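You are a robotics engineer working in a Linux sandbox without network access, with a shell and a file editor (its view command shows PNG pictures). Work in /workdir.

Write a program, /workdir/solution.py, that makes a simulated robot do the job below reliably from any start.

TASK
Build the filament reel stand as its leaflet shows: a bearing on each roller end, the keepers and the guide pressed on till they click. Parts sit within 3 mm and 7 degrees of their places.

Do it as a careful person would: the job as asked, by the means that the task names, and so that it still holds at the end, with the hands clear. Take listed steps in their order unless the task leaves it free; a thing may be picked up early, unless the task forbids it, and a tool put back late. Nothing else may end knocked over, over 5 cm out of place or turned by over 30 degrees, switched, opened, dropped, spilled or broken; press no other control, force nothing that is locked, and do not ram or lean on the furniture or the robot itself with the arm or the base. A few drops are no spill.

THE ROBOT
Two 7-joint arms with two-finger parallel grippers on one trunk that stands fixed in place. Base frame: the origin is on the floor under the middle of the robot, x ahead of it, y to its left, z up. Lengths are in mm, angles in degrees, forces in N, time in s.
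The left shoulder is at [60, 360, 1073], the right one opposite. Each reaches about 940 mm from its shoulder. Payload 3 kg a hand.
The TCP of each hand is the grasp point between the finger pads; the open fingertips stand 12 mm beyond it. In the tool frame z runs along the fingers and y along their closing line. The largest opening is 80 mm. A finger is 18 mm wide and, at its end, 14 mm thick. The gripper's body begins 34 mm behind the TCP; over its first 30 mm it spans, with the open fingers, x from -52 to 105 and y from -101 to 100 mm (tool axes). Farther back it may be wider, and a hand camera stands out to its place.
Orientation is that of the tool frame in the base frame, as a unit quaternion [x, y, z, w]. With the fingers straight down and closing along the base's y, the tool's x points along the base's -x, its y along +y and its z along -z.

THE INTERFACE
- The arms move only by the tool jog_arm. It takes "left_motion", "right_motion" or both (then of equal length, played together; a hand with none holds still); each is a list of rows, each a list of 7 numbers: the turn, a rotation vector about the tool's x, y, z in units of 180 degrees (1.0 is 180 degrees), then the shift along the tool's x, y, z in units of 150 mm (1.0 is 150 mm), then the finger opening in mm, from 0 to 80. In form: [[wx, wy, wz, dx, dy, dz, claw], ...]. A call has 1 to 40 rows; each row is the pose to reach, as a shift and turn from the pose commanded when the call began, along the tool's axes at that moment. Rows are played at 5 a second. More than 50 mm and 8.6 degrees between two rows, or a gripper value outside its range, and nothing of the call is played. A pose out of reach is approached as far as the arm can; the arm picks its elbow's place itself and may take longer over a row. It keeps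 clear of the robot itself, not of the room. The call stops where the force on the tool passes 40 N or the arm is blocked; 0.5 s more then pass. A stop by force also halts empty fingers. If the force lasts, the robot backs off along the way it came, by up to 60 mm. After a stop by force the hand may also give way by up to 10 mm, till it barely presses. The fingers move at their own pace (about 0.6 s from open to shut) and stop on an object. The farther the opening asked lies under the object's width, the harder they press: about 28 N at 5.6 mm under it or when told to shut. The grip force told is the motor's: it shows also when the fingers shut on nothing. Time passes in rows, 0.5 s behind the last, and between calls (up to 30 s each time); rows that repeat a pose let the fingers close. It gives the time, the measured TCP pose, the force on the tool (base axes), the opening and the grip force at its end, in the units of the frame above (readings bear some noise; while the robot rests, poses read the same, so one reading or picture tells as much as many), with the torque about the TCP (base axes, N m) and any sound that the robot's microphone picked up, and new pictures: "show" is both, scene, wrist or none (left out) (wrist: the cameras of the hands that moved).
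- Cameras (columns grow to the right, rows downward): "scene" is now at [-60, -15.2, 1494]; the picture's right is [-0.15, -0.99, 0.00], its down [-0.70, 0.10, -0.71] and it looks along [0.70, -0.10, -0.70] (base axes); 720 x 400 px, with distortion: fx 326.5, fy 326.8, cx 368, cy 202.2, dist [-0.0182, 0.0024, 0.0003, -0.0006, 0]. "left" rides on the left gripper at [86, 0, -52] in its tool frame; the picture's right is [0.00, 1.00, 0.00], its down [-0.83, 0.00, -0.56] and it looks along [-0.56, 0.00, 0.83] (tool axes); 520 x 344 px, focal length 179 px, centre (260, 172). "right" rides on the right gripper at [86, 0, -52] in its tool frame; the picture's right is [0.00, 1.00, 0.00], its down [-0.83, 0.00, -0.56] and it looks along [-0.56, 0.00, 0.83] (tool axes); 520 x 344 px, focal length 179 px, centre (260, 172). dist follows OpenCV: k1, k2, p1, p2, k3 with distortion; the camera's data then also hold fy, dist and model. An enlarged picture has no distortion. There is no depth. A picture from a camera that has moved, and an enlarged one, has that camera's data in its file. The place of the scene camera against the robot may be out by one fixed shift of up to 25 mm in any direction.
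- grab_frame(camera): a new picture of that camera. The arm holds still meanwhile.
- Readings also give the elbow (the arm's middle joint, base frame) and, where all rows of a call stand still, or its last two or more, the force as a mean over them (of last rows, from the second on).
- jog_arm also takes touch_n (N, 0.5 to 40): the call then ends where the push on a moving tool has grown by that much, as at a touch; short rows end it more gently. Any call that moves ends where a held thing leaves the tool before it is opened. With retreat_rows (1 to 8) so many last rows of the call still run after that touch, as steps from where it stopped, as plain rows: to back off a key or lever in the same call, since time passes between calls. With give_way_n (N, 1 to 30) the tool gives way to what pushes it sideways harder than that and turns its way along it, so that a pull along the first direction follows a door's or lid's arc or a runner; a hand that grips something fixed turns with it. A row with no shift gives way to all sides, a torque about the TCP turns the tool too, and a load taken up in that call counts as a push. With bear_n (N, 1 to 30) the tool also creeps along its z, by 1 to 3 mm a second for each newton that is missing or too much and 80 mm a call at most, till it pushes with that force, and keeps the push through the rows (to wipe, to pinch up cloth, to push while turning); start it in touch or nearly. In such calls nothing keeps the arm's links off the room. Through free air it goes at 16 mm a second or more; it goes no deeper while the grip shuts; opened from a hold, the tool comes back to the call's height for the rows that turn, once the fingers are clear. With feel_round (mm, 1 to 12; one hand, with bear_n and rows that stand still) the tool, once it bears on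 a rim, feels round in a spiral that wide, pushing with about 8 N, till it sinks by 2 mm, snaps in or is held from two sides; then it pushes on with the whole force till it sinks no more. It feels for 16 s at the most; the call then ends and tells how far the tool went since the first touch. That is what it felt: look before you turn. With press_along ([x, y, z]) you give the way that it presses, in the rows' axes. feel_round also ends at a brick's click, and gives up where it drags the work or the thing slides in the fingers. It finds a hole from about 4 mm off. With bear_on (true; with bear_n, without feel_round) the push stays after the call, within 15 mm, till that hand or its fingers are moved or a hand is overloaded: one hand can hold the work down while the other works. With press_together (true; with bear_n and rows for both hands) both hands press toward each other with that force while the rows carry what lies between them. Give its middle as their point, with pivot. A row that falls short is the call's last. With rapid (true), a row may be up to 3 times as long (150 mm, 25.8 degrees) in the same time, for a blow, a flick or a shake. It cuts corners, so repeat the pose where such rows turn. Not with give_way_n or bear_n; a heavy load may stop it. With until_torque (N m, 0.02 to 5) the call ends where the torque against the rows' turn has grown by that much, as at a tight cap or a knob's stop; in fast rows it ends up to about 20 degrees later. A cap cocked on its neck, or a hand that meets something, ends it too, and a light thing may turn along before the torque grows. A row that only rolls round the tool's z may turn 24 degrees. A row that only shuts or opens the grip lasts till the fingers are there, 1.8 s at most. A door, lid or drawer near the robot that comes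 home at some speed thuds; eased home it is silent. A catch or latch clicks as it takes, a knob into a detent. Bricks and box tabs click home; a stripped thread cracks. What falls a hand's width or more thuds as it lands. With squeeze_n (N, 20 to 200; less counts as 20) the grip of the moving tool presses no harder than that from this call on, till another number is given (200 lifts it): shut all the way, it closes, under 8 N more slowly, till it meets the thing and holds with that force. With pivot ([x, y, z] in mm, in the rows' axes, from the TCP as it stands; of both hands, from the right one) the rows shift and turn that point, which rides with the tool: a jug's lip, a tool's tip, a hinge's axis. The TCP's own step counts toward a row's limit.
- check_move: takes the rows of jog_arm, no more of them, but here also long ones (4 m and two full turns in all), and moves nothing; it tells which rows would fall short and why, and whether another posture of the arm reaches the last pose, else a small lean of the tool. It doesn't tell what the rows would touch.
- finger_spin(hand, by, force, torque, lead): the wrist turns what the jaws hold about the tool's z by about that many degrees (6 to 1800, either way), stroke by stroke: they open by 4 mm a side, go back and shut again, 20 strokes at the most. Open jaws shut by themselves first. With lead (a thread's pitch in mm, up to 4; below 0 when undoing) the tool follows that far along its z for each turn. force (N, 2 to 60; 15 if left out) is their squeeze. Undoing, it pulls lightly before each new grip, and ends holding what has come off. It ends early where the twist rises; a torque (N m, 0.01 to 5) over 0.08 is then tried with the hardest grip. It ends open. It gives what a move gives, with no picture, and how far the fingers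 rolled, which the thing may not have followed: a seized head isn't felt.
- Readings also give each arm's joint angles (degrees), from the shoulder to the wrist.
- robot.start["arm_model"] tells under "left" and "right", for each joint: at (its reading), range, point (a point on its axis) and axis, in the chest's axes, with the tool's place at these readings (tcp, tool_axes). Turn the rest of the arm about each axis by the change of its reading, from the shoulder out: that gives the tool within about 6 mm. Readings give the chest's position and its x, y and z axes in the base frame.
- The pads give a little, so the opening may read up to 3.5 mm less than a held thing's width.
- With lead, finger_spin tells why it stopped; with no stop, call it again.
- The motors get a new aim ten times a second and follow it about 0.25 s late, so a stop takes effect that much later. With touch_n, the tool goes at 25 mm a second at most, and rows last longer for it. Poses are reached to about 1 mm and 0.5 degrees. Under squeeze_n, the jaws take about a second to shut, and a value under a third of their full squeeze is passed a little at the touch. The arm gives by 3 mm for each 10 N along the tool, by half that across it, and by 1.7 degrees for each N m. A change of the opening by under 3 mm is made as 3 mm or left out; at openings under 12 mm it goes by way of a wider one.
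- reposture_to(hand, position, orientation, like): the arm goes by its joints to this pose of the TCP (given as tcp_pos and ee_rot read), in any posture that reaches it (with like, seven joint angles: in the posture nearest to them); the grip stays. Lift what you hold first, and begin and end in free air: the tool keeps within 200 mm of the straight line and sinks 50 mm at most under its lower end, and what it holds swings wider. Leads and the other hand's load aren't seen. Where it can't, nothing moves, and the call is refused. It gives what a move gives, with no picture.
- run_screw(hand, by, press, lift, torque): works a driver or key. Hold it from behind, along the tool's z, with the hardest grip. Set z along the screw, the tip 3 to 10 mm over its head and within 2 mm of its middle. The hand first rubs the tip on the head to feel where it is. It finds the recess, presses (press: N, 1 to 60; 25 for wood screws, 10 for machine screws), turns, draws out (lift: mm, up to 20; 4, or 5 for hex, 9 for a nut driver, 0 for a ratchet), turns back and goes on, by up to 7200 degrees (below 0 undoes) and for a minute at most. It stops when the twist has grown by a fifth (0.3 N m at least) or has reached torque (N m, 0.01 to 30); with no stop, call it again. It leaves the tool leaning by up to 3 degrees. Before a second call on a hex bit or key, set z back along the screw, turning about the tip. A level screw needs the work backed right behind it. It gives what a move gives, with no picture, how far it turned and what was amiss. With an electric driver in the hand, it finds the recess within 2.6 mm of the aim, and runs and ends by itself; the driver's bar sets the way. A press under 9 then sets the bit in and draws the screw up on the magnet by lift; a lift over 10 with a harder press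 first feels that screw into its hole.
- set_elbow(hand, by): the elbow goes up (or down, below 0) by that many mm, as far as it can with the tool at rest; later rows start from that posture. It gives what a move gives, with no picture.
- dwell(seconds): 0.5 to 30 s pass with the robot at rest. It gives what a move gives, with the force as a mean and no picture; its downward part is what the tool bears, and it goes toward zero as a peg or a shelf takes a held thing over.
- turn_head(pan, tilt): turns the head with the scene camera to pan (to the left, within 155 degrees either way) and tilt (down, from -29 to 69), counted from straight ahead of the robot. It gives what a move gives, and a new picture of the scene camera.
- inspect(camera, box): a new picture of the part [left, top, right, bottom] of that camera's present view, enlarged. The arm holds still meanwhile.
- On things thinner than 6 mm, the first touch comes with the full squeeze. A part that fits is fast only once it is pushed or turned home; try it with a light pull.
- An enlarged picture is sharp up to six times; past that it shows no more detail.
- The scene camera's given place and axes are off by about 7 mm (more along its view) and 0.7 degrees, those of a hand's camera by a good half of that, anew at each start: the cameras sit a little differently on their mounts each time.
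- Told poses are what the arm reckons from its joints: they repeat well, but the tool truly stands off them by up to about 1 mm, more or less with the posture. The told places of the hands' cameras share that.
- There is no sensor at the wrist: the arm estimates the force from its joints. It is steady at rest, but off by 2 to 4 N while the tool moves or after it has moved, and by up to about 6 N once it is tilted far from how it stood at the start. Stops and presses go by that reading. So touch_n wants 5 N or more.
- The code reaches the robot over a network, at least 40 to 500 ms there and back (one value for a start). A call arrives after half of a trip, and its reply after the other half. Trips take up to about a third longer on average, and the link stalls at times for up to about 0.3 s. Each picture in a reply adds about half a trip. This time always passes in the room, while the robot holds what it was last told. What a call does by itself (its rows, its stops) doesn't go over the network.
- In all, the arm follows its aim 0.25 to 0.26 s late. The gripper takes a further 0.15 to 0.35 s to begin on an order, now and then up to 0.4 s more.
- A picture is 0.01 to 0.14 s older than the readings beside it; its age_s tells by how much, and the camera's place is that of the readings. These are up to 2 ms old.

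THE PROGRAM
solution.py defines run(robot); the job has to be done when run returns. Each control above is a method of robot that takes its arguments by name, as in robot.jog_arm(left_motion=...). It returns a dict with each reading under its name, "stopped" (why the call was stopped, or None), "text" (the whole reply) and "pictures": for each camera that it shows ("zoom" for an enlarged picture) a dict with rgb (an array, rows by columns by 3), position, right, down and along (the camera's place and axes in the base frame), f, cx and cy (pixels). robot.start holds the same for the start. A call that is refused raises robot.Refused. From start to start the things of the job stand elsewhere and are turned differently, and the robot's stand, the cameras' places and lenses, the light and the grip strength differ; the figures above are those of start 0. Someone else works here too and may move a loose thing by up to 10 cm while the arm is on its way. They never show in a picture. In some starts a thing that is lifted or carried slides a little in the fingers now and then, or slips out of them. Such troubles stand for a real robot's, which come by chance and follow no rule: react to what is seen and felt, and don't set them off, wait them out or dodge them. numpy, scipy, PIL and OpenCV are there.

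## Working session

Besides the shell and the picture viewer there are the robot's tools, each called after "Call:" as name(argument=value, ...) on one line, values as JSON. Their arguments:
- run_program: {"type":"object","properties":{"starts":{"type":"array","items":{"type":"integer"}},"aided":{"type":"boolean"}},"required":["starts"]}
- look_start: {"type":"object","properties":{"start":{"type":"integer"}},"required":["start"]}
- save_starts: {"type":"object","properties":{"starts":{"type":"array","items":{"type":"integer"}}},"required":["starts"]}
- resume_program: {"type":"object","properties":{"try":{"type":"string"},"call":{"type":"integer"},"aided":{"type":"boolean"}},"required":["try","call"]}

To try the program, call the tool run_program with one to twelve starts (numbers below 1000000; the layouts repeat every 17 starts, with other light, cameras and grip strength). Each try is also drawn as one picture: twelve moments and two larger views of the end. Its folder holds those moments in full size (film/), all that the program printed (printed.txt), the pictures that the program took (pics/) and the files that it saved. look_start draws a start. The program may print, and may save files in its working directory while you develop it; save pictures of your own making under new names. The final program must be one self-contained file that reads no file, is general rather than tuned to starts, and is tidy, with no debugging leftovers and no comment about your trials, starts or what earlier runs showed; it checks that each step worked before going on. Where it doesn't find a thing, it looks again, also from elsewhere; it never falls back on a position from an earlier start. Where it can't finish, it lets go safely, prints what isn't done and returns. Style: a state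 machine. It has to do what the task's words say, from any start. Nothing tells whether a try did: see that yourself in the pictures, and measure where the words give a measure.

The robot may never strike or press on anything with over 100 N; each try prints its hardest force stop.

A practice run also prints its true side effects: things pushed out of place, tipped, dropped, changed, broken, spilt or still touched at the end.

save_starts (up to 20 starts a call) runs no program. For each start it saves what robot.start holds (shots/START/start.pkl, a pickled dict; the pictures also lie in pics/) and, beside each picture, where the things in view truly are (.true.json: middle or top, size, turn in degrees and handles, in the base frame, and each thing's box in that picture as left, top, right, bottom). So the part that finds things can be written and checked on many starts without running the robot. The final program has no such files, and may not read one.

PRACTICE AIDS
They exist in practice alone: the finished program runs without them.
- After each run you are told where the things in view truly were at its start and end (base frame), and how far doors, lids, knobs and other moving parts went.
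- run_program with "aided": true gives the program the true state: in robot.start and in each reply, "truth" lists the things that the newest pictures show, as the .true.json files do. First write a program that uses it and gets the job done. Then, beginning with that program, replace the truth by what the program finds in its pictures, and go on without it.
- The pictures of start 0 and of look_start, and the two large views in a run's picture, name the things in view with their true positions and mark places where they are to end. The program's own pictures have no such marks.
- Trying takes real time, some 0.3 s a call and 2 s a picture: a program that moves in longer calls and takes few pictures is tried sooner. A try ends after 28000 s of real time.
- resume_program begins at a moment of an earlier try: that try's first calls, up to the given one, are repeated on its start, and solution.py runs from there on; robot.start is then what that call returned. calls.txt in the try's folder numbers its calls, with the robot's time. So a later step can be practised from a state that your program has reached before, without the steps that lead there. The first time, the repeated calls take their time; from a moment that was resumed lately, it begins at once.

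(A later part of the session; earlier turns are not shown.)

```bash
cd /workdir && ls && wc -l src/*.py && cat src/a_math.py src/b_shape.py
```

```text
__pycache__
exp
pics
runs
shots
solution.py
src
start0
tools
view
  108 src/a_math.py
  181 src/b_shape.py
  238 src/c_parts.py
  239 src/d_view.py
   65 src/e_kin.py
  178 src/f_hand.py
  138 src/g_room.py
  254 src/h_find.py
  285 src/i_plan.py
  188 src/j_work.py
  170 src/k_main.py
 2044 total
"""Builds the filament reel stand: cheeks, rollers, bearings, keepers, post and guide."""

import collections
import functools
import itertools
from dataclasses import dataclass, field, replace

import cv2
import numpy as np
from scipy.spatial import cKDTree
from scipy.spatial.transform import Rotation


# ---------------------------------------------------------------- poses (4 x 4; mm and degrees)

def shift(x=0.0, y=0.0, z=0.0):
    pose = np.eye(4)
    pose[:3, 3] = x, y, z
    return pose


def turn(x=0.0, y=0.0, z=0.0):
    """The pose that turns by this rotation vector."""
    pose = np.eye(4)
    pose[:3, :3] = cv2.Rodrigues(np.radians([float(x), float(y), float(z)]))[0]
    return pose


def inverse(pose):
    back = np.eye(4)
    back[:3, :3] = pose[:3, :3].T
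    back[:3, 3] = -pose[:3, :3].T @ pose[:3, 3]
    return back


def apply(pose, points):
    return np.asarray(points, float) @ pose[:3, :3].T + pose[:3, 3]


def place_of(pose):
    return pose[:3, 3].copy()


def turn_of(pose):
    return Rotation.from_matrix(pose[:3, :3]).as_rotvec(degrees=True)


def heading(vector):
    return float(np.degrees(np.arctan2(vector[1], vector[0])))


def wrap(angle):
    return (angle + 180.0) % 360.0 - 180.0


def length(vector):
    return np.linalg.norm(vector, axis=-1)


def unit(vector):
    vector = np.asarray(vector, float)
    return vector / np.maximum(length(vector), 1e-12)[..., None]


def angle_between(a, b):
    return float(np.degrees(np.arccos(np.clip(unit(a) @ unit(b), -1.0, 1.0))))


def apart(a, b):
    """The distance and the angle between two poses."""
    return float(length(a[:3, 3] - b[:3, 3])), float(length(turn_of(inverse(a) @ b)))


def nudged(pose, step):
    """The pose shifted by step[:3] and turned about its own origin by step[3:], in outer axes."""
    moved = turn(*step[3:]) @ pose
    moved[:3, 3] = pose[:3, 3] + step[:3]
    return moved


def step_between(a, b):
    """The step that nudges pose a into pose b."""
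    return np.r_[b[:3, 3] - a[:3, 3], turn_of(b @ inverse(a))]


def between(a, b, share):
    return nudged(a, share * step_between(a, b))


def line(start, end, pace, spin=6.0):
    """The poses from start (left out) to end, in steps of at most this shift and turn."""
    distance, angle = apart(start, end)
    count = int(max(1, np.ceil(distance / pace), np.ceil(angle / spin)))
    return [between(start, end, (k + 1) / count) for k in range(count)]


def levelled(pose, z):
    return shift(*pose[:2, 3], z) @ turn(z=heading(pose[:3, 0]))


def pose_from(axes, place):
    pose = shift(*place)
    pose[:3, :3] = Rotation.from_matrix(np.transpose(axes)).as_matrix()
    return pose


UP = np.array([0.0, 0.0, 1.0])
DOWN = turn(y=180)


# ---------------------------------------------------------------- solid shapes

def loft(rings, caps=(True, True)):
    """The faces of a solid through these rings, which run anticlockwise seen from its last end."""
    rings = [np.asarray(ring, float) for ring in rings]
    faces = []
    for low, high in zip(rings, rings[1:]):
        faces += [[np.array([low[i - 1], low[i], high[i], high[i - 1]])] for i in range(len(low))]
    return faces + [[rings[0][::-1]]] * caps[0] + [[rings[-1]]] * caps[1]


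def level(outline, z):
    return np.c_[outline, np.full(len(outline), z)]


def rectangle(half_x, half_y, z):
    return level([(-half_x, -half_y), (half_x, -half_y), (half_x, half_y), (-half_x, half_y)], z)


def arc(x, y, radius, first, last, count):
    angles = np.radians(np.linspace(first, last, count))
    return list(zip(x + radius * np.cos(angles), y + radius * np.sin(angles)))


def lathe(profile, count=32, caps=(True, True)):
    return loft([level(arc(0, 0, r, 0, 360, count + 1)[:-1], z) for r, z in profile], caps)


def placed(pose, faces):
    return [[apply(pose, loop) for loop in face] for face in faces]


def block(x, y, z):
    outline = [(x[0], y[0]), (x[1], y[0]), (x[1], y[1]), (x[0], y[1])]
    return loft([level(outline, z[0]), level(outline, z[1])])


def slab(outline, y_from, y_to):
    """An anticlockwise outline in (x, z), drawn out along y."""
    return placed(turn(x=90), loft([level(outline, -y_to), level(outline, -y_from)]))


def plate(loops, z_from, z_to):
    """An anticlockwise outline followed by clockwise holes, drawn out along z."""
    faces = [[level(loop, z_to) for loop in loops], [level(loop[::-1], z_from) for loop in loops]]
    for loop in loops:
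        faces += loft([level(loop, z_from), level(loop, z_to)], (False, False))
    return faces


def box_corners(low, high):
    return np.array(list(itertools.product(*zip(low, high))), float)


def spaced_along(tails, heads, spans, spacing):
    """Evenly spaced points along segments of these spans, and the segments' directions."""
    ends = np.cumsum(spans)
    marks = np.arange(spacing / 2, spans.sum(), spacing)
    segment = np.minimum(np.searchsorted(ends, marks), len(ends) - 1)
    back = (ends[segment] - marks) / spans[segment]
    return heads[segment] - back[:, None] * (heads - tails)[segment], unit(heads - tails)[segment]


class Wires:
    """Bare edges, given as (tail, head) pairs, that hide nothing."""

    def __init__(self, segments):
        self.tails, self.heads = np.array(segments, float).transpose(1, 0, 2)

    def edge_points(self, eye, spacing):
        spans = length(unit(self.heads - eye) - unit(self.tails - eye))
        return spaced_along(self.tails, self.heads, spans, spacing)

    def hides(self, eye, points):
        return np.zeros(len(points), bool)


def circles(radii, z):
    rings = [level(arc(0, 0, radius, 0, 360, 49), z) for radius in radii]
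    return Wires([pair for ring in rings for pair in zip(ring, ring[1:])])


class Group:
    """Several (shape, pose) pairs taken as one rigid shape."""

    def __init__(self, members):
        self.members = [(shape, pose, inverse(pose)) for shape, pose in members]

    def edge_points(self, eye, spacing):
        points, ways = [], []
        for shape, pose, back in self.members:
            own_points, own_ways = shape.edge_points(apply(back, eye), spacing)
            points.append(apply(pose, own_points))
            ways.append(own_ways @ pose[:3, :3].T)
        return np.vstack(points), np.vstack(ways)

    def hides(self, eye, points):
        return np.any([shape.hides(apply(back, eye), apply(back, points))
                       for shape, _, back in self.members], 0)


class Shape:
    """Flat faces (each a list of loops), with the edges that a camera can see of them."""

    def __init__(self, faces):
        self.faces = faces
        self.normals = unit([np.cross(f[0], np.roll(f[0], -1, 0)).sum(0) for f in faces])
        self.offsets = np.array([n @ f[0].mean(0) for n, f in zip(self.normals, faces)])
        self.tails = np.vstack([loop for f in faces for loop in f])
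        self.heads = np.vstack([np.roll(loop, -1, 0) for f in faces for loop in f])
        self.owner = np.concatenate([[i] * len(loop) for i, f in enumerate(faces) for loop in f])
        waiting, pairs = {}, []
        for i, (tail, head) in enumerate(zip(self.tails.round(3), self.heads.round(3))):
            twin = waiting.pop((tuple(head), tuple(tail)), None)
            if twin is None:
                waiting[tuple(tail), tuple(head)] = i
            else:
                pairs.append((i, twin))
        pairs = np.array(pairs)
        self.edges, self.sides = pairs[:, 0], self.owner[pairs]
        bend = (self.normals[self.sides[:, 0]] * self.normals[self.sides[:, 1]]).sum(1)
        self.sharp = bend < np.cos(np.radians(40))
        self.low, self.high = self.tails.min(0), self.tails.max(0)
        self.middle, self.corners = (self.low + self.high) / 2, box_corners(self.low, self.high)
        self.vertices = np.unique(self.tails.round(2), axis=0)

    def cloud(self):
        """Points a few millimetres apart on all edges, on the top and on the long sides."""
        points = [self.vertices,
                  spaced_along(self.tails, self.heads, length(self.heads - self.tails), 2.0)[0]]
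        for way in np.array([UP, (0, 1, 0), (0, -1, 0)]):
            ticks = [[middle] if flat else np.arange(low, high, 7)
                     for flat, low, middle, high in zip(way, self.low, self.middle, self.high)]
            points.append(self.hits(900 * way, np.array(list(itertools.product(*ticks)))))
        points = np.vstack(points)
        return points[np.unique(points // 4, axis=0, return_index=True)[1]]

    def skin(self):
        """A few dozen points spread over the faces."""
        dice = np.random.default_rng(0)
        points = [self.hits(eye, dice.uniform(self.low, self.high, (60, 3)))
                  for eye in rectangle(500, 500, 900)]
        return dice.permutation(np.vstack(points))[:48]

    def hits(self, eye, points):
        shares = self.ray_shares(eye, points)
        return eye + (points - eye)[shares < np.inf] * shares[shares < np.inf, None]

    def edge_points(self, eye, spacing):
        """Points on the edges that face the eye, this many radians apart, and their directions."""
        front = (self.normals @ eye > self.offsets)[self.sides]
        edges = self.edges[(front[:, 0] != front[:, 1]) | (self.sharp & front[:, 0])]
        tails, heads = self.tails[edges], self.heads[edges]
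        return spaced_along(tails, heads, length(unit(heads - eye) - unit(tails - eye)), spacing)

    def hides(self, eye, points):
        """Which of the points lie behind a face, seen from the eye."""
        return self.ray_shares(eye, points) < 1 - 0.4 / length(points - eye)

    def ray_shares(self, eye, points):
        """At what share of the way from the eye to each point its ray meets the shape."""
        height = self.normals @ eye - self.offsets
        sides = np.flatnonzero(height[self.owner] > 0)
        faces, firsts, owner = np.unique(self.owner[sides], return_index=True, return_inverse=True)
        rays = (points - eye).astype(np.float32)
        if not len(sides):
            return np.full(len(rays), np.inf)
        tails, heads = self.tails[sides] - eye, self.heads[sides] - eye
        with np.errstate(divide="ignore", invalid="ignore"):
            share = (-height[faces] / (rays @ self.normals[faces].T)).astype(np.float32)
            across = unit(np.cross(self.normals[faces], (0.31, 0.53, 0.79)))
            hit = (share * (rays @ across.T.astype(np.float32)))[:, owner]
            rises = hit >= (tails * across[owner]).sum(1).astype(np.float32)
            spans = rises != (hit >= (heads * across[owner]).sum(1).astype(np.float32))
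            beside = (rays @ np.cross(tails, heads).T.astype(np.float32) > 0) == rises
            inside = np.logical_xor.reduceat(spans & beside, firsts, axis=1) & (share > 0)
        return np.where(inside, share, np.inf).min(1)
```

```bash
cd /workdir && cat src/c_parts.py
```

```text
# ---------------------------------------------------------------- the parts of the kit

TABLE = 740.0
WORKPLACE = np.array([670.0, -110.0, TABLE])


def base_shape():
    """On its feet, the middle of the plate at the origin, the socket's tab toward +x."""
    def rounded(x, y, radius, quarters):
        signs = [(-1, -1), (1, -1), (1, 1), (-1, 1)]
        return [point for q in quarters
                for point in arc(signs[q][0] * (x - radius), signs[q][1] * (y - radius), radius,
                                 180 + 90 * q, 270 + 90 * q, 5)]

    def well(x, y, top):
        return loft([rectangle(x + wider, y + wider, z) for wider, z in
                     [(3.4, 7.9), (3.4, top), (1.3, top), (0, top - 3), (0, 7.92)]])

    outline = (rounded(88.1, 62.1, 6, (0, 1)) + [(88.1, -19)] + rounded(122, 19, 6, (1, 2))
               + [(88.1, 19)] + rounded(88.1, 62.1, 6, (2, 3)))
    faces = plate([outline, rounded(62.1, 24, 10, range(4))[::-1]], 2.3, 7.9)
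    for y in (-48, 48):
        faces += placed(shift(y=y), well(80.5, 6.27, 17))
    return Shape(faces + placed(shift(106), well(7.36, 7.36, 22)))


def cheek_shape():
    """Upright, with the bearing pockets toward +y."""
    def outline(half_width, height):
        points = [(-80, 0.1), (80, 0.1), (80, 39.9)]
        for x in (55, -55):
            points += [(x + half_width + 1.9, 39.9), (x + half_width, 36.9)]
            points += arc(x, height, half_width / np.cos(np.radians(15)), -15, -165, 6)
            points += [(x - half_width, 36.9), (x - half_width - 1.9, 39.9)]
        return points + [(-80, 39.9)]

    faces = slab(outline(6.27, 25.9), -5.95, -2.46) + slab(outline(11.26, 25.6), -2.45, 5.95)
    for x in (-22, 22):
        faces += placed(shift(x), lathe([(2.97, 39.9), (2.97, 45.75), (2, 47)], 16))
    return Shape(faces)


def roller_shape():
    half = [(14.05, 37), (17, 39.1), (17, 41.05), (5.7, 41.05), (5.7, 46.4), (3.9, 46.4),
            (3.9, 52.5), (2.75, 54)]
    return Shape(lathe([(radius, -z) for radius, z in half[::-1]] + half, 24))


def bearing_shape():
    half = [(10.9, 3.4), (9.5, 3.4), (9.5, 3.2), (6.15, 3.2), (6.15, 3.4), (4.15, 3.4)]
    lower = [(radius, -z) for radius, z in half[::-1]]
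    return Shape(lathe(lower + half + lower[:1], 32, (False, False)))


def keeper_shape():
    """The underside between its holes at the origin, the tabs toward +y."""
    holes = [arc(x, 0, 3.28, 360, 0, 17)[:-1] for x in (-22, 22)]
    faces = plate([[(-80, -6), (80, -6), (80, 9.27), (-80, 9.27)], *holes], 0, 8.5)
    for x in (-55, 55):
        faces += block((x - 12.1, x + 12.1), (6.4, 9.27), (-7.1, -0.01))
    return Shape(faces)


def post_shape():
    return Shape(loft([rectangle(half, half, z) for half, z in
                       [(7, 0), (7, 45.9), (4.05, 45.9), (4.05, 51.2), (3.1, 54)]]))


def guide_shape():
    """Upright, with the eyelet along x."""
    body = placed(turn(z=90), slab([(-9, 0), (9, 0)] + arc(0, 18.8, 9, 0, 180, 13), -9, 9))
    return Shape(body + placed(shift(z=19.2) @ turn(y=90), lathe([(3.55, -9.9), (3.55, 9.9)], 16)))


def roller_board_shape():
    faces = block((-130, 130), (-68, 68), (0, 10))
    for x, y in itertools.product((-105, -50), (-32, 32)):
        faces += placed(shift(x, y), lathe([(7, 10), (7, 18), (3.7, 18), (3.7, 24)], 12))
    for x, y in itertools.product((37, 87), (-35, 35)):
        faces += block((x - 4, x + 4), (y - 20, y + 20), (10, 24))
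    return Shape(faces)


def keeper_board_shape():
    faces = block((-88, 88), (-42, 42), (0, 10))
    for x, y in itertools.product((-36, 36), (-24, 24)):
        faces += block((x - 5, x + 5), (y - 6, y + 6), (10, 20.5))
    return Shape(faces)


@dataclass(eq=False)
class Grasp:
    """The tool's pose in a part's frame. Not every grasp that moves a part can also seat it."""
    pose: np.ndarray
    width: float
    cost: float
    seats: bool = True
    on_edges: bool = False
    by_corner: bool = False


def fan(frame, width, tilts, cost=0.0, depth=None, **traits):
    """Grasps that close along the frame's y and lean about it, away from its z.

    The TCP lies on the frame's origin; with a depth, the fingertips end that far under it instead.
    """
    grasps = []
    for tilt in tilts:
        tool = DOWN @ turn(y=tilt)
        if depth is not None:
            tool = shift(z=-depth - apply(tool, [(-8.8, 0, 12), (8.8, 0, 12)])[:, 2].min()) @ tool
        grasps.append(Grasp(frame @ tool, width, cost + abs(tilt) / 30, **traits))
    return grasps


@dataclass(eq=False)
class Kind:
    """A sort of part.

    twins: the turns that leave it looking the same; stances: the turns in which it can be stood on
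    the table, the usual one first; tumbles: further turns in which it may come to lie; tips: the
    ways in which closing fingers may tip it; perch: the height of its origin on its board; entry:
    how deep it goes home; press: the force that this takes.
    """
    name: str
    shape: Shape
    colour: str = ""
    twins: list = field(default_factory=lambda: [turn()])
    stances: list = field(default_factory=lambda: [turn()])
    tumbles: list = field(default_factory=list)
    tips: list = field(default_factory=lambda: [turn()])
    grasps: list = field(default_factory=list)
    perch: float = 0.0
    entry: float = 0.0
    press: float = 0.0
    clicks: bool = False

    @property
    def is_round(self):
        return len(self.twins) > 4

    @property
    def size(self):
        return self.shape.high - self.shape.low

    def lying(self, pose, floor=TABLE):
        return shift(z=floor - apply(pose, self.shape.vertices)[:, 2].min()) @ pose


HALF_TURNS = [turn(), turn(z=180)]
QUARTER_TURNS = [turn(z=z) for z in range(0, 360, 90)]
ALL_ROUND = [turn(z=z) @ turn(x=x) for x in (0, 180) for z in range(0, 360, 15)]
UPRIGHT_OR_ON_END = [turn(), turn(y=90), turn(y=-90)]
ROLLED = [turn(x=x) for x in range(30, 360, 30)]
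PAD_CORNER = np.array([-8.5, 0.0, 11.3])
CORNER_BITE = 2.4
SEAL = circles([9.47, 6.13], 3.3)
PIN_TIP = circles([2.75], 3.6)

BASE = Kind("base", base_shape(), "plain")
CHEEK = Kind("cheek", cheek_shape(), "blue", stances=UPRIGHT_OR_ON_END, tumbles=ROLLED,
             entry=9, press=10)
ROLLER = Kind("roller", roller_shape(), "plain", ALL_ROUND, [turn(y=90)], [turn(y=70)],
              perch=30, entry=30)
BEARING = Kind("bearing", bearing_shape(), "plain", ALL_ROUND, perch=21.5,
               tumbles=[turn(y=y) for y in (30, 60, 90)])
KEEPER = Kind("keeper", keeper_shape(), "orange", stances=UPRIGHT_OR_ON_END, tumbles=ROLLED,
              perch=20.5, entry=7.1, press=30, clicks=True)
POST = Kind("post", post_shape(), "blue", QUARTER_TURNS, entry=14, press=10,
            tumbles=[turn(y=y) for y in (90, 65, 115)])
GUIDE = Kind("guide", guide_shape(), "orange", HALF_TURNS, entry=8, press=26, clicks=True,
             tumbles=[turn(x=90), turn(y=87), turn(x=55), turn(y=55)])
ROLLER_BOARD = Kind("roller board", roller_board_shape())
KEEPER_BOARD = Kind("keeper board", keeper_board_shape())

# Grasps for parts that stand as usual.
LEANS = (0, 10, -10, 20, -20, 30, -30, 40, 50)
CHEEK.tips += [shift(z=35) @ turn(x=x) @ shift(z=-35) for x in (10, -10, 17, -17, 24, -24)]
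for half_turn in HALF_TURNS:
    for along in (0, -34, 34):
        CHEEK.grasps += fan(shift(along, 0, 35) @ half_turn, 12, LEANS, abs(along) / 20)
    for across in (-48, 48):
        BASE.grasps += fan(shift(0, across, 17) @ half_turn, 19.3, LEANS, 1, depth=6.5)
    KEEPER.grasps += fan(shift(0, 1.6, 12) @ half_turn, 15.3, LEANS)
ROLLER.grasps += fan(turn(y=-90) @ shift(z=3), 28, LEANS)
POST.grasps += fan(shift(z=41), 14, LEANS + (60,))
GUIDE.grasps += fan(shift(z=14), 18, LEANS, depth=11.5)
GUIDE.grasps += fan(shift(z=14) @ turn(z=90), 18.5, LEANS, 1.5, depth=11.5)
BEARING.grasps += [Grasp(shift(z=3.5 - CORNER_BITE) @ DOWN @ turn(y=tilt) @ shift(*-PAD_CORNER),
                         22, abs(tilt - 55) / 5, by_corner=True) for tilt in (55, 50, 60)]

# Grasps for parts that have tumbled, stand on end, or are turned awkwardly.
for half_turn in HALF_TURNS:
    for roll, along in itertools.product((90, -90), (0, 35, -35, 73)):
        CHEEK.grasps += fan(shift(z=20) @ turn(x=roll) @ half_turn @ shift(along), 40, LEANS,
                            abs(along) / 40, depth=3.5, seats=False)
    for roll, width, depth in ((0, 15.3, 2), (180, 15.3, 2), (90, 8.5, 4), (-90, 8.5, 4),
                               (-30, 17.5, 4.5)):
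        for along in (0, 32, -32):
            KEEPER.grasps += fan(shift(0, 1.6, 4.25) @ turn(x=roll) @ half_turn @ shift(along),
                                 width, LEANS, 1 + abs(along) / 40, depth, on_edges=roll == -30,
                                 seats=roll == -30 and not along)
    CHEEK.grasps += fan(half_turn @ shift(72, 0, 31), 12, (45, 55), seats=False)
    KEEPER.grasps += fan(shift(y=1.6) @ half_turn @ shift(70), 15.3, (42, 50), depth=2, seats=False)
for twist in (20, -20, 45):
    POST.grasps += fan(shift(z=41) @ turn(z=twist), 19, LEANS + (60,), 1,
                       seats=False, on_edges=True)
    for quarter_turn in QUARTER_TURNS[:2]:
        GUIDE.grasps += fan(shift(z=14) @ quarter_turn @ turn(z=twist), 24, LEANS, 1, depth=9,
                            seats=False, on_edges=True)
for lean, half_turn in itertools.product(LEANS, HALF_TURNS):
    toward_top = bool(lean * half_turn[0, 0] >= 30)
    POST.grasps += fan(shift(z=39) @ turn(y=-90) @ half_turn, 14, [lean], 1, 4.5, seats=toward_top)
    for quarter_turn, width in zip(QUARTER_TURNS, (18, 19)):
        GUIDE.grasps += fan(shift(z=14) @ quarter_turn @ turn(y=-90) @ half_turn, width, [lean],
                            1, 6.5, seats=toward_top)
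BEARING.grasps += fan(turn(), 22, LEANS, depth=1.6, seats=False)

# The leaflet's steps: a kind of part, and its places in the base's frame.
STEPS = [
    (CHEEK, [side @ shift(0, 48, 8) for side in HALF_TURNS]),
    (ROLLER, [shift(x, 0, 33.6) @ turn(z=90) @ turn(y=90) for x in (-55, 55)]),
    (BEARING, [side @ shift(x, 50.4, 33.6) @ turn(z=90) @ turn(y=90)
               for side in HALF_TURNS for x in (-55, 55)]),
    (KEEPER, [side @ shift(0, 48, 48) for side in HALF_TURNS]),
    (POST, [shift(106, 0, 8)]),
    (GUIDE, [shift(106, 0, 54)]),
]
COUNTS = {BASE: 1, **{kind: len(seats) for kind, seats in STEPS}}

# Where the boards carry their parts.
PERCHES = {
    ROLLER_BOARD: {BEARING: [(x, y) for x in (-105, -50) for y in (-32, 32)],
                   ROLLER: [(62, -35), (62, 35)]},
    KEEPER_BOARD: {KEEPER: [(0, -24), (0, 24)]},
}
```

```bash
cd /workdir && cat src/d_view.py src/e_kin.py
```

```text
# ---------------------------------------------------------------- fitting shapes to pictures

def find_edges(rgb):
    """The places (to a fraction of a pixel) and the normals of a picture's edges."""
    smooth = cv2.GaussianBlur(rgb.astype(np.float32), (0, 0), 1.0)
    gx, gy = cv2.Scharr(smooth, -1, 1, 0) / 32, cv2.Scharr(smooth, -1, 0, 1) / 32
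    xx, xy, yy = (gx * gx).mean(2), (gx * gy).mean(2), (gy * gy).mean(2)
    slope = np.sqrt((xx + yy) / 2 + np.hypot((xx - yy) / 2, xy))
    angle = 0.5 * np.arctan2(2 * xy, xx - yy)
    normal = np.dstack([np.cos(angle), np.sin(angle)])
    grid = np.dstack(np.meshgrid(*map(np.arange, slope.shape[::-1]))).astype(np.float32)
    ahead, behind = (cv2.remap(slope, grid + way * normal, None, cv2.INTER_LINEAR)
                     for way in (1, -1))
    contrast = slope / np.sqrt(smooth.mean(2) + 40)
    peak = (slope > ahead) & (slope >= behind) & (contrast > max(0.08, 2.6 * np.median(contrast)))
    peak[:2] = peak[-2:] = peak[:, :2] = peak[:, -2:] = False
    offset = 0.5 * (behind - ahead)[peak] / (behind - 2 * slope + ahead - 1e-6)[peak]
    return grid[peak] + offset[:, None] * normal[peak], normal[peak]


def grown(mask, margin):
    """The mask grown by so many pixels, or shrunk where the margin is below zero."""
    disc = cv2.getStructuringElement(cv2.MORPH_ELLIPSE, (2 * abs(int(margin)) + 1,) * 2)
    return (cv2.dilate if margin > 0 else cv2.erode)(mask.astype(np.uint8), disc) > 0


def blobs(mask, least):
    """The connected patches of a mask that have at least so many pixels, the largest first."""
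    _, labels, stats, _ = cv2.connectedComponentsWithStats(mask.astype(np.uint8))
    return [labels == i for i in np.argsort(-stats[:, 4]) if i and stats[i, 4] >= least]


def edge_keys(spots, normals):
    """Coordinates in which edges are close only where they also run the same way."""
    x, y = normals.T
    return np.c_[spots, 4 * (x * x - y * y), 8 * x * y]


def sectors(normals):
    return np.arctan2(normals[:, 1], normals[:, 0]) * 8 / np.pi % 8


class View:
    """A picture with its camera's pose, and the (shape, pose) pairs that may hide things in it."""

    def __init__(self, picture, pose, covers=()):
        self.rgb, self.pose, self.covers = picture["rgb"], pose, list(covers)
        self.eye, self.focal = place_of(pose), picture["f"]
        self.centre = np.array([picture["cx"], picture["cy"]]) - 0.5
        self.size = np.array(self.rgb.shape[1::-1])
        self.grid = np.dstack(np.meshgrid(*map(np.arange, self.size)))
        logs = np.log(cv2.GaussianBlur(self.rgb.astype(np.float32), (0, 0), 0.8) + 6)
        self.tints = logs[..., [0, 2]] - logs[..., [1]]
        spots, normals = find_edges(self.rgb)
        self.spots, self.normals = np.vstack([spots, (0, 0)]), np.vstack([normals, (1, 0)])
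        self.tree = cKDTree(edge_keys(self.spots, self.normals))
        self.gaps = np.array([self.gap_map(sector) for sector in range(8)])

    def gap_map(self, sector):
        """For each pixel, the distance to the next edge that runs this way."""
        alike = np.abs((sectors(self.normals) - sector + 4) % 8 - 4) < 1
        free = np.ones(self.rgb.shape[:2], np.uint8)
        free[tuple(self.spots[alike].round().astype(int).T[::-1])] = 0
        return cv2.distanceTransform(free, cv2.DIST_L2, 3)

    def pixels(self, points):
        local = apply(inverse(self.pose), points)
        return self.centre + self.focal * local[..., :2] / np.maximum(local[..., 2:], 1.0)

    def rays(self, pixels):
        flat = (np.asarray(pixels, float) - self.centre) / self.focal
        return np.concatenate([flat, np.ones_like(flat[..., :1])], -1) @ self.pose[:3, :3].T

    def on_level(self, pixels, z):
        rays = self.rays(pixels)
        return self.eye + rays * (z - self.eye[2]) / np.minimum(rays[..., 2:], -1e-3)

    def frames(self, points):
        pixels = self.pixels(points)
        return ((pixels > 2) & (pixels < self.size - 3)).all(-1)

    def shows(self, points, covers=()):
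        """Which of the points are in the picture and not hidden."""
        seen = self.frames(points)
        for shape, pose in [*covers, *self.covers]:
            back = inverse(pose)
            seen[seen] = ~shape.hides(apply(back, self.eye), apply(back, points[seen]))
        return seen

    def silhouette(self, solids, margin=0):
        """The pixels that these (shape, pose) pairs cover, grown by a margin."""
        mask = np.zeros(self.rgb.shape[:2], np.uint8)
        for shape, pose in solids:
            pixels = (8 * self.pixels(apply(pose, shape.tails))).astype(np.int32)
            for face in shape.faces:
                *loops, pixels = np.split(pixels, np.cumsum([len(loop) for loop in face]))
                cv2.fillPoly(mask, loops, 1, shift=3)
        return grown(mask, margin)

    def hull(self, pixels):
        outline = cv2.convexHull(np.clip(pixels, -5000, 5000).astype(np.int32))
        return cv2.fillConvexPoly(np.zeros(self.rgb.shape[:2], np.uint8), outline, 1) > 0

    def painted(self, colour, wood):
        """The pixels of a colour, judged against the wood's tint. Plain is white, grey or black."""
        red, blue = np.moveaxis(self.tints - wood, -1, 0)
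        cool = 0.87 * blue - 0.5 * red
        return {"orange": red > 0.2, "blue": cool > 0.52, "plain": np.abs(cool - 0.35) < 0.17,
                "wood": (red < 0.2) & (cool < 0.18)}[colour]

    def read(self, image, points):
        """The values of an image of this view's size where these points lie."""
        pixels = np.clip(self.pixels(points) + 0.5, 0, self.size - 1).astype(int)
        return image[pixels[..., 1], pixels[..., 0]]


class Outline:
    """The edge points of a shape that a view should show, in the shape's own frame."""

    def __init__(self, view, shape, pose, covers, count):
        self.view = view
        points, ways = shape.edge_points(apply(inverse(pose), view.eye), 2.5 / view.focal)
        inside = np.flatnonzero(view.frames(apply(pose, points)))
        tried = inside[::max(1, len(inside) // (2 * count))]
        seen = tried[view.shows(apply(pose, points[tried]), [(shape, pose), *covers])]
        self.pixel_length = 2.5 * len(seen) * len(inside) / max(1, len(tried))
        self.points, self.ways = points[seen], ways[seen]
        self.sectors = sectors(self.drawn(pose)[1]).round().astype(int) % 8
        self.weights = np.bincount(self.sectors, minlength=8)[self.sectors] ** -0.5
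        self.weights /= max(self.weights.sum(), 1e-9)

    def drawn(self, pose):
        pixels = self.view.pixels(apply(pose, self.points))
        run = unit(self.view.pixels(apply(pose, self.points + 0.1 * self.ways)) - pixels)
        return pixels, run[:, ::-1] * (-1, 1)

    def misfits(self, poses, reach):
        """For many poses at once, how far the outline lies from edges: 0 on them, 1 beyond reach."""
        view = self.view
        local = (inverse(view.pose) @ poses)[:, :3].astype(np.float32)
        local = local @ np.c_[self.points, np.ones(len(self.points))].T.astype(np.float32)
        scale = np.float32(view.focal) / np.maximum(local[:, 2], 1)
        column, row = (np.clip(local[:, i] * scale + np.float32(view.centre[i] + 0.5),
                               0, view.size[i] - 1).astype(np.int32) for i in (0, 1))
        return np.minimum(view.gaps[self.sectors, row, column], reach) @ self.weights / reach

    def matched(self, pose, frame):
        """Each point's signed distance to its edge, and how a step in the frame changes that."""
        view = self.view
        pixels, normals = self.drawn(pose)
        nearest = view.tree.query(edge_keys(pixels, normals))[1]
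        offsets = view.spots[nearest] - pixels
        gaps = (offsets * normals).sum(1)
        astray = (np.abs((view.normals[nearest] * normals).sum(1)) < 0.9)
        gaps[astray | (length(offsets) > 1.3 * np.abs(gaps) + 1.5)] = 1e3
        points = apply(pose, self.points)
        depth = np.maximum((points - view.eye) @ view.pose[:3, 2], 1.0)
        pull = np.c_[normals * view.focal, -(normals * (pixels - view.centre)).sum(1)]
        pull = pull / depth[:, None] @ view.pose[:3, :3].T @ frame[:3, :3]
        return gaps, np.c_[pull, np.radians(np.cross(apply(inverse(frame), points), pull))]


class Fit:
    """Seeks a rigid thing near a guess, in one or more (view, shape) sights.

    The spread gives the guess's doubt as shifts along and turns about the axes of the frame.
    The score is the share of the outline that was found as edges.
    """

    def __init__(self, sights, guess, spread, frame=None, covers=(), effort=12000):
        self.guess, self.spread = guess, np.array(spread, float)
        self.frame = shift(*place_of(guess)) if frame is None else frame
        self.pose, self.score, self.merit, self.stray = guess, 0.0, 0.0, 0.0
        if not self.trace(sights, covers, 70):
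            return
        starts, reach = self.search(effort)
        steps = [self.refine(start, np.geomspace(1.5 * reach, 2, 7)) for start in starts]
        step = max(steps, key=lambda step: self.support(step) - self.penalty(step))
        self.pose = self.posed(step)
        if self.trace(sights, covers, 350):
            step = self.refine(step, (3, 2.5, 2, 2, 2))
            self.pose, self.score = self.posed(step), self.support(step)
            self.merit, self.stray = self.score - self.penalty(step), length(step / self.spread)

    def trace(self, sights, covers, count):
        outlines = [Outline(view, shape, self.pose, covers, count) for view, shape in sights]
        self.outlines = [outline for outline in outlines if outline.pixel_length > 30]
        self.pixel_length = sum(outline.pixel_length for outline in self.outlines)
        return bool(self.outlines)

    def posed(self, steps):
        moves = np.broadcast_to(np.eye(4), steps.shape[:-1] + (4, 4)).copy()
        moves[..., :3, :3] = Rotation.from_rotvec(steps[..., 3:], degrees=True).as_matrix()
        moves[..., :3, 3] = steps[..., :3]
        return self.frame @ moves @ inverse(self.frame) @ self.guess

    def penalty(self, steps):
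        return 0.004 * length(steps / self.spread) ** 2

    def matched(self, step):
        pose, frame = self.posed(step), self.frame @ shift(*step[:3])
        gaps, rates = zip(*[outline.matched(pose, frame) for outline in self.outlines])
        weights = np.concatenate([outline.weights for outline in self.outlines])
        return np.concatenate(gaps), np.vstack(rates) * self.spread, weights / weights.sum()

    def search(self, effort):
        """The most promising steps on a grid over the whole spread, and the grid's width."""
        _, rates, weights = self.matched(np.zeros(6))
        _, sways, ways = np.linalg.svd(rates * np.sqrt(weights)[:, None], full_matrices=False)
        pitch = 1.5
        while np.prod(2 * np.round(2.7 * sways / pitch) + 1) > 2 * effort:
            pitch *= 1.1
        ticks = [np.arange(-n, n + 1) for n in np.round(2.7 * sways / pitch)]
        cells = np.stack(np.meshgrid(*ticks), -1).reshape(-1, 6)
        cells = cells[length(cells * pitch / (sways + 1e-9)) < 3.4]
        steps = cells * pitch / (sways + 1e-9) @ ways * self.spread
        reach, poses = max(3.0, 1.6 * pitch), self.posed(steps)
        costs = np.mean([outline.misfits(poses, reach) for outline in self.outlines], 0)
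        costs += self.penalty(steps)
        starts = []
        while len(starts) < 3 + effort // 2000 and costs.min() < np.inf:
            best = costs.argmin()
            starts.append(steps[best])
            costs[length(cells - cells[best]) < 1.8] = np.inf
        return starts, reach

    def refine(self, step, gates):
        for gate in gates:
            gaps, rates, weights = self.matched(step)
            weights = weights * np.maximum(1 - (gaps / gate) ** 2, 0) ** 2 * 250 / gate ** 2
            pull = rates.T @ (weights * gaps) - step / self.spread
            step = step + np.linalg.solve(rates.T * weights @ rates + np.eye(6), pull) * self.spread
        return step

    def support(self, step):
        gaps, _, weights = self.matched(step)
        return float(np.maximum(1 - (gaps / 2) ** 2, 0) @ weights)


# ---------------------------------------------------------------- the arm's kinematics

class Chain:
    """The joints of one arm, as robot.start tells them."""

    EASY = np.array([0.0, 30.0, 0.0, 100.0, 0.0, 55.0, -45.0])

    def __init__(self, model, chest):
        self.at = np.array(model["at"], float)
        self.low, self.high = np.array(model["range"], float).T
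        self.points = apply(chest, model["point"])
        self.axes = unit(model["axis"]) @ chest[:3, :3].T
        tool = shift(*model["tcp"])
        tool[:3, :3] = Rotation.from_matrix(np.array(model["tool_axes"]).T).as_matrix()
        self.tool = chest @ tool
        self.shoulder = self.points[0]

    def forward(self, joints):
        """The tool's pose, and a point and the axis of each joint."""
        rotation, offset = np.eye(3), np.zeros(3)
        points, axes = np.empty((7, 3)), np.empty((7, 3))
        for i, angle in enumerate(np.radians(joints - self.at)):
            points[i], axes[i] = rotation @ self.points[i] + offset, rotation @ self.axes[i]
            rotation = rotation @ cv2.Rodrigues(self.axes[i] * angle)[0]
            offset = points[i] - rotation @ self.points[i]
        pose = shift(*offset)
        pose[:3, :3] = rotation
        return pose @ self.tool, points, axes

    def follow(self, target, joints, free=slice(None), rounds=25):
        """The joints nearest to these that reach the target, or None."""
        joints = np.array(joints, float)
        for _ in range(rounds):
            pose, points, axes = self.forward(joints)
            spin = cv2.Rodrigues(target[:3, :3] @ pose[:3, :3].T)[0].ravel()
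            error = np.r_[(target[:3, 3] - pose[:3, 3]) / 300, spin]
            if length(error) < 5e-4:
                return joints
            rates = np.c_[np.cross(axes, pose[:3, 3] - points) / 300, axes][free]
            step = rates @ np.linalg.solve(rates.T @ rates + 4e-4 * np.eye(6), error)
            joints[free] += np.degrees(step) / max(1.0, np.abs(step).max() / 0.5)
        return None

    def solve(self, target, swivel=0.0):
        """An elbow-up posture that reaches the target with the third joint at swivel, or None."""
        flange = apply(target, (0, 0, -207)) - self.shoulder
        along = flange @ target[:3, 2]
        if np.hypot(np.sqrt(flange @ flange - along ** 2) - 88, along) > 722:
            return None
        joints = self.EASY.copy()
        joints[0], joints[2] = heading(flange) * self.axes[0, 2] - swivel / 2, swivel
        pose, _, axes = self.forward(joints)
        joints[6] += wrap(heading(target[:3, 1]) - heading(pose[:3, 1])) * np.sign(axes[6, 2])
        joints = self.follow(target, joints, [0, 1, 3, 4, 5, 6])
        if joints is not None:
            joints[6] = self.EASY[6] + wrap(joints[6] - self.EASY[6])
        return joints

    def slack(self, joints):
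        """The degrees left to the nearest joint limit, or to the stretched elbow."""
        if joints is None:
            return -1.0
        return float(min((joints - self.low).min(), (self.high - joints).min(), joints[3] - 43))
```

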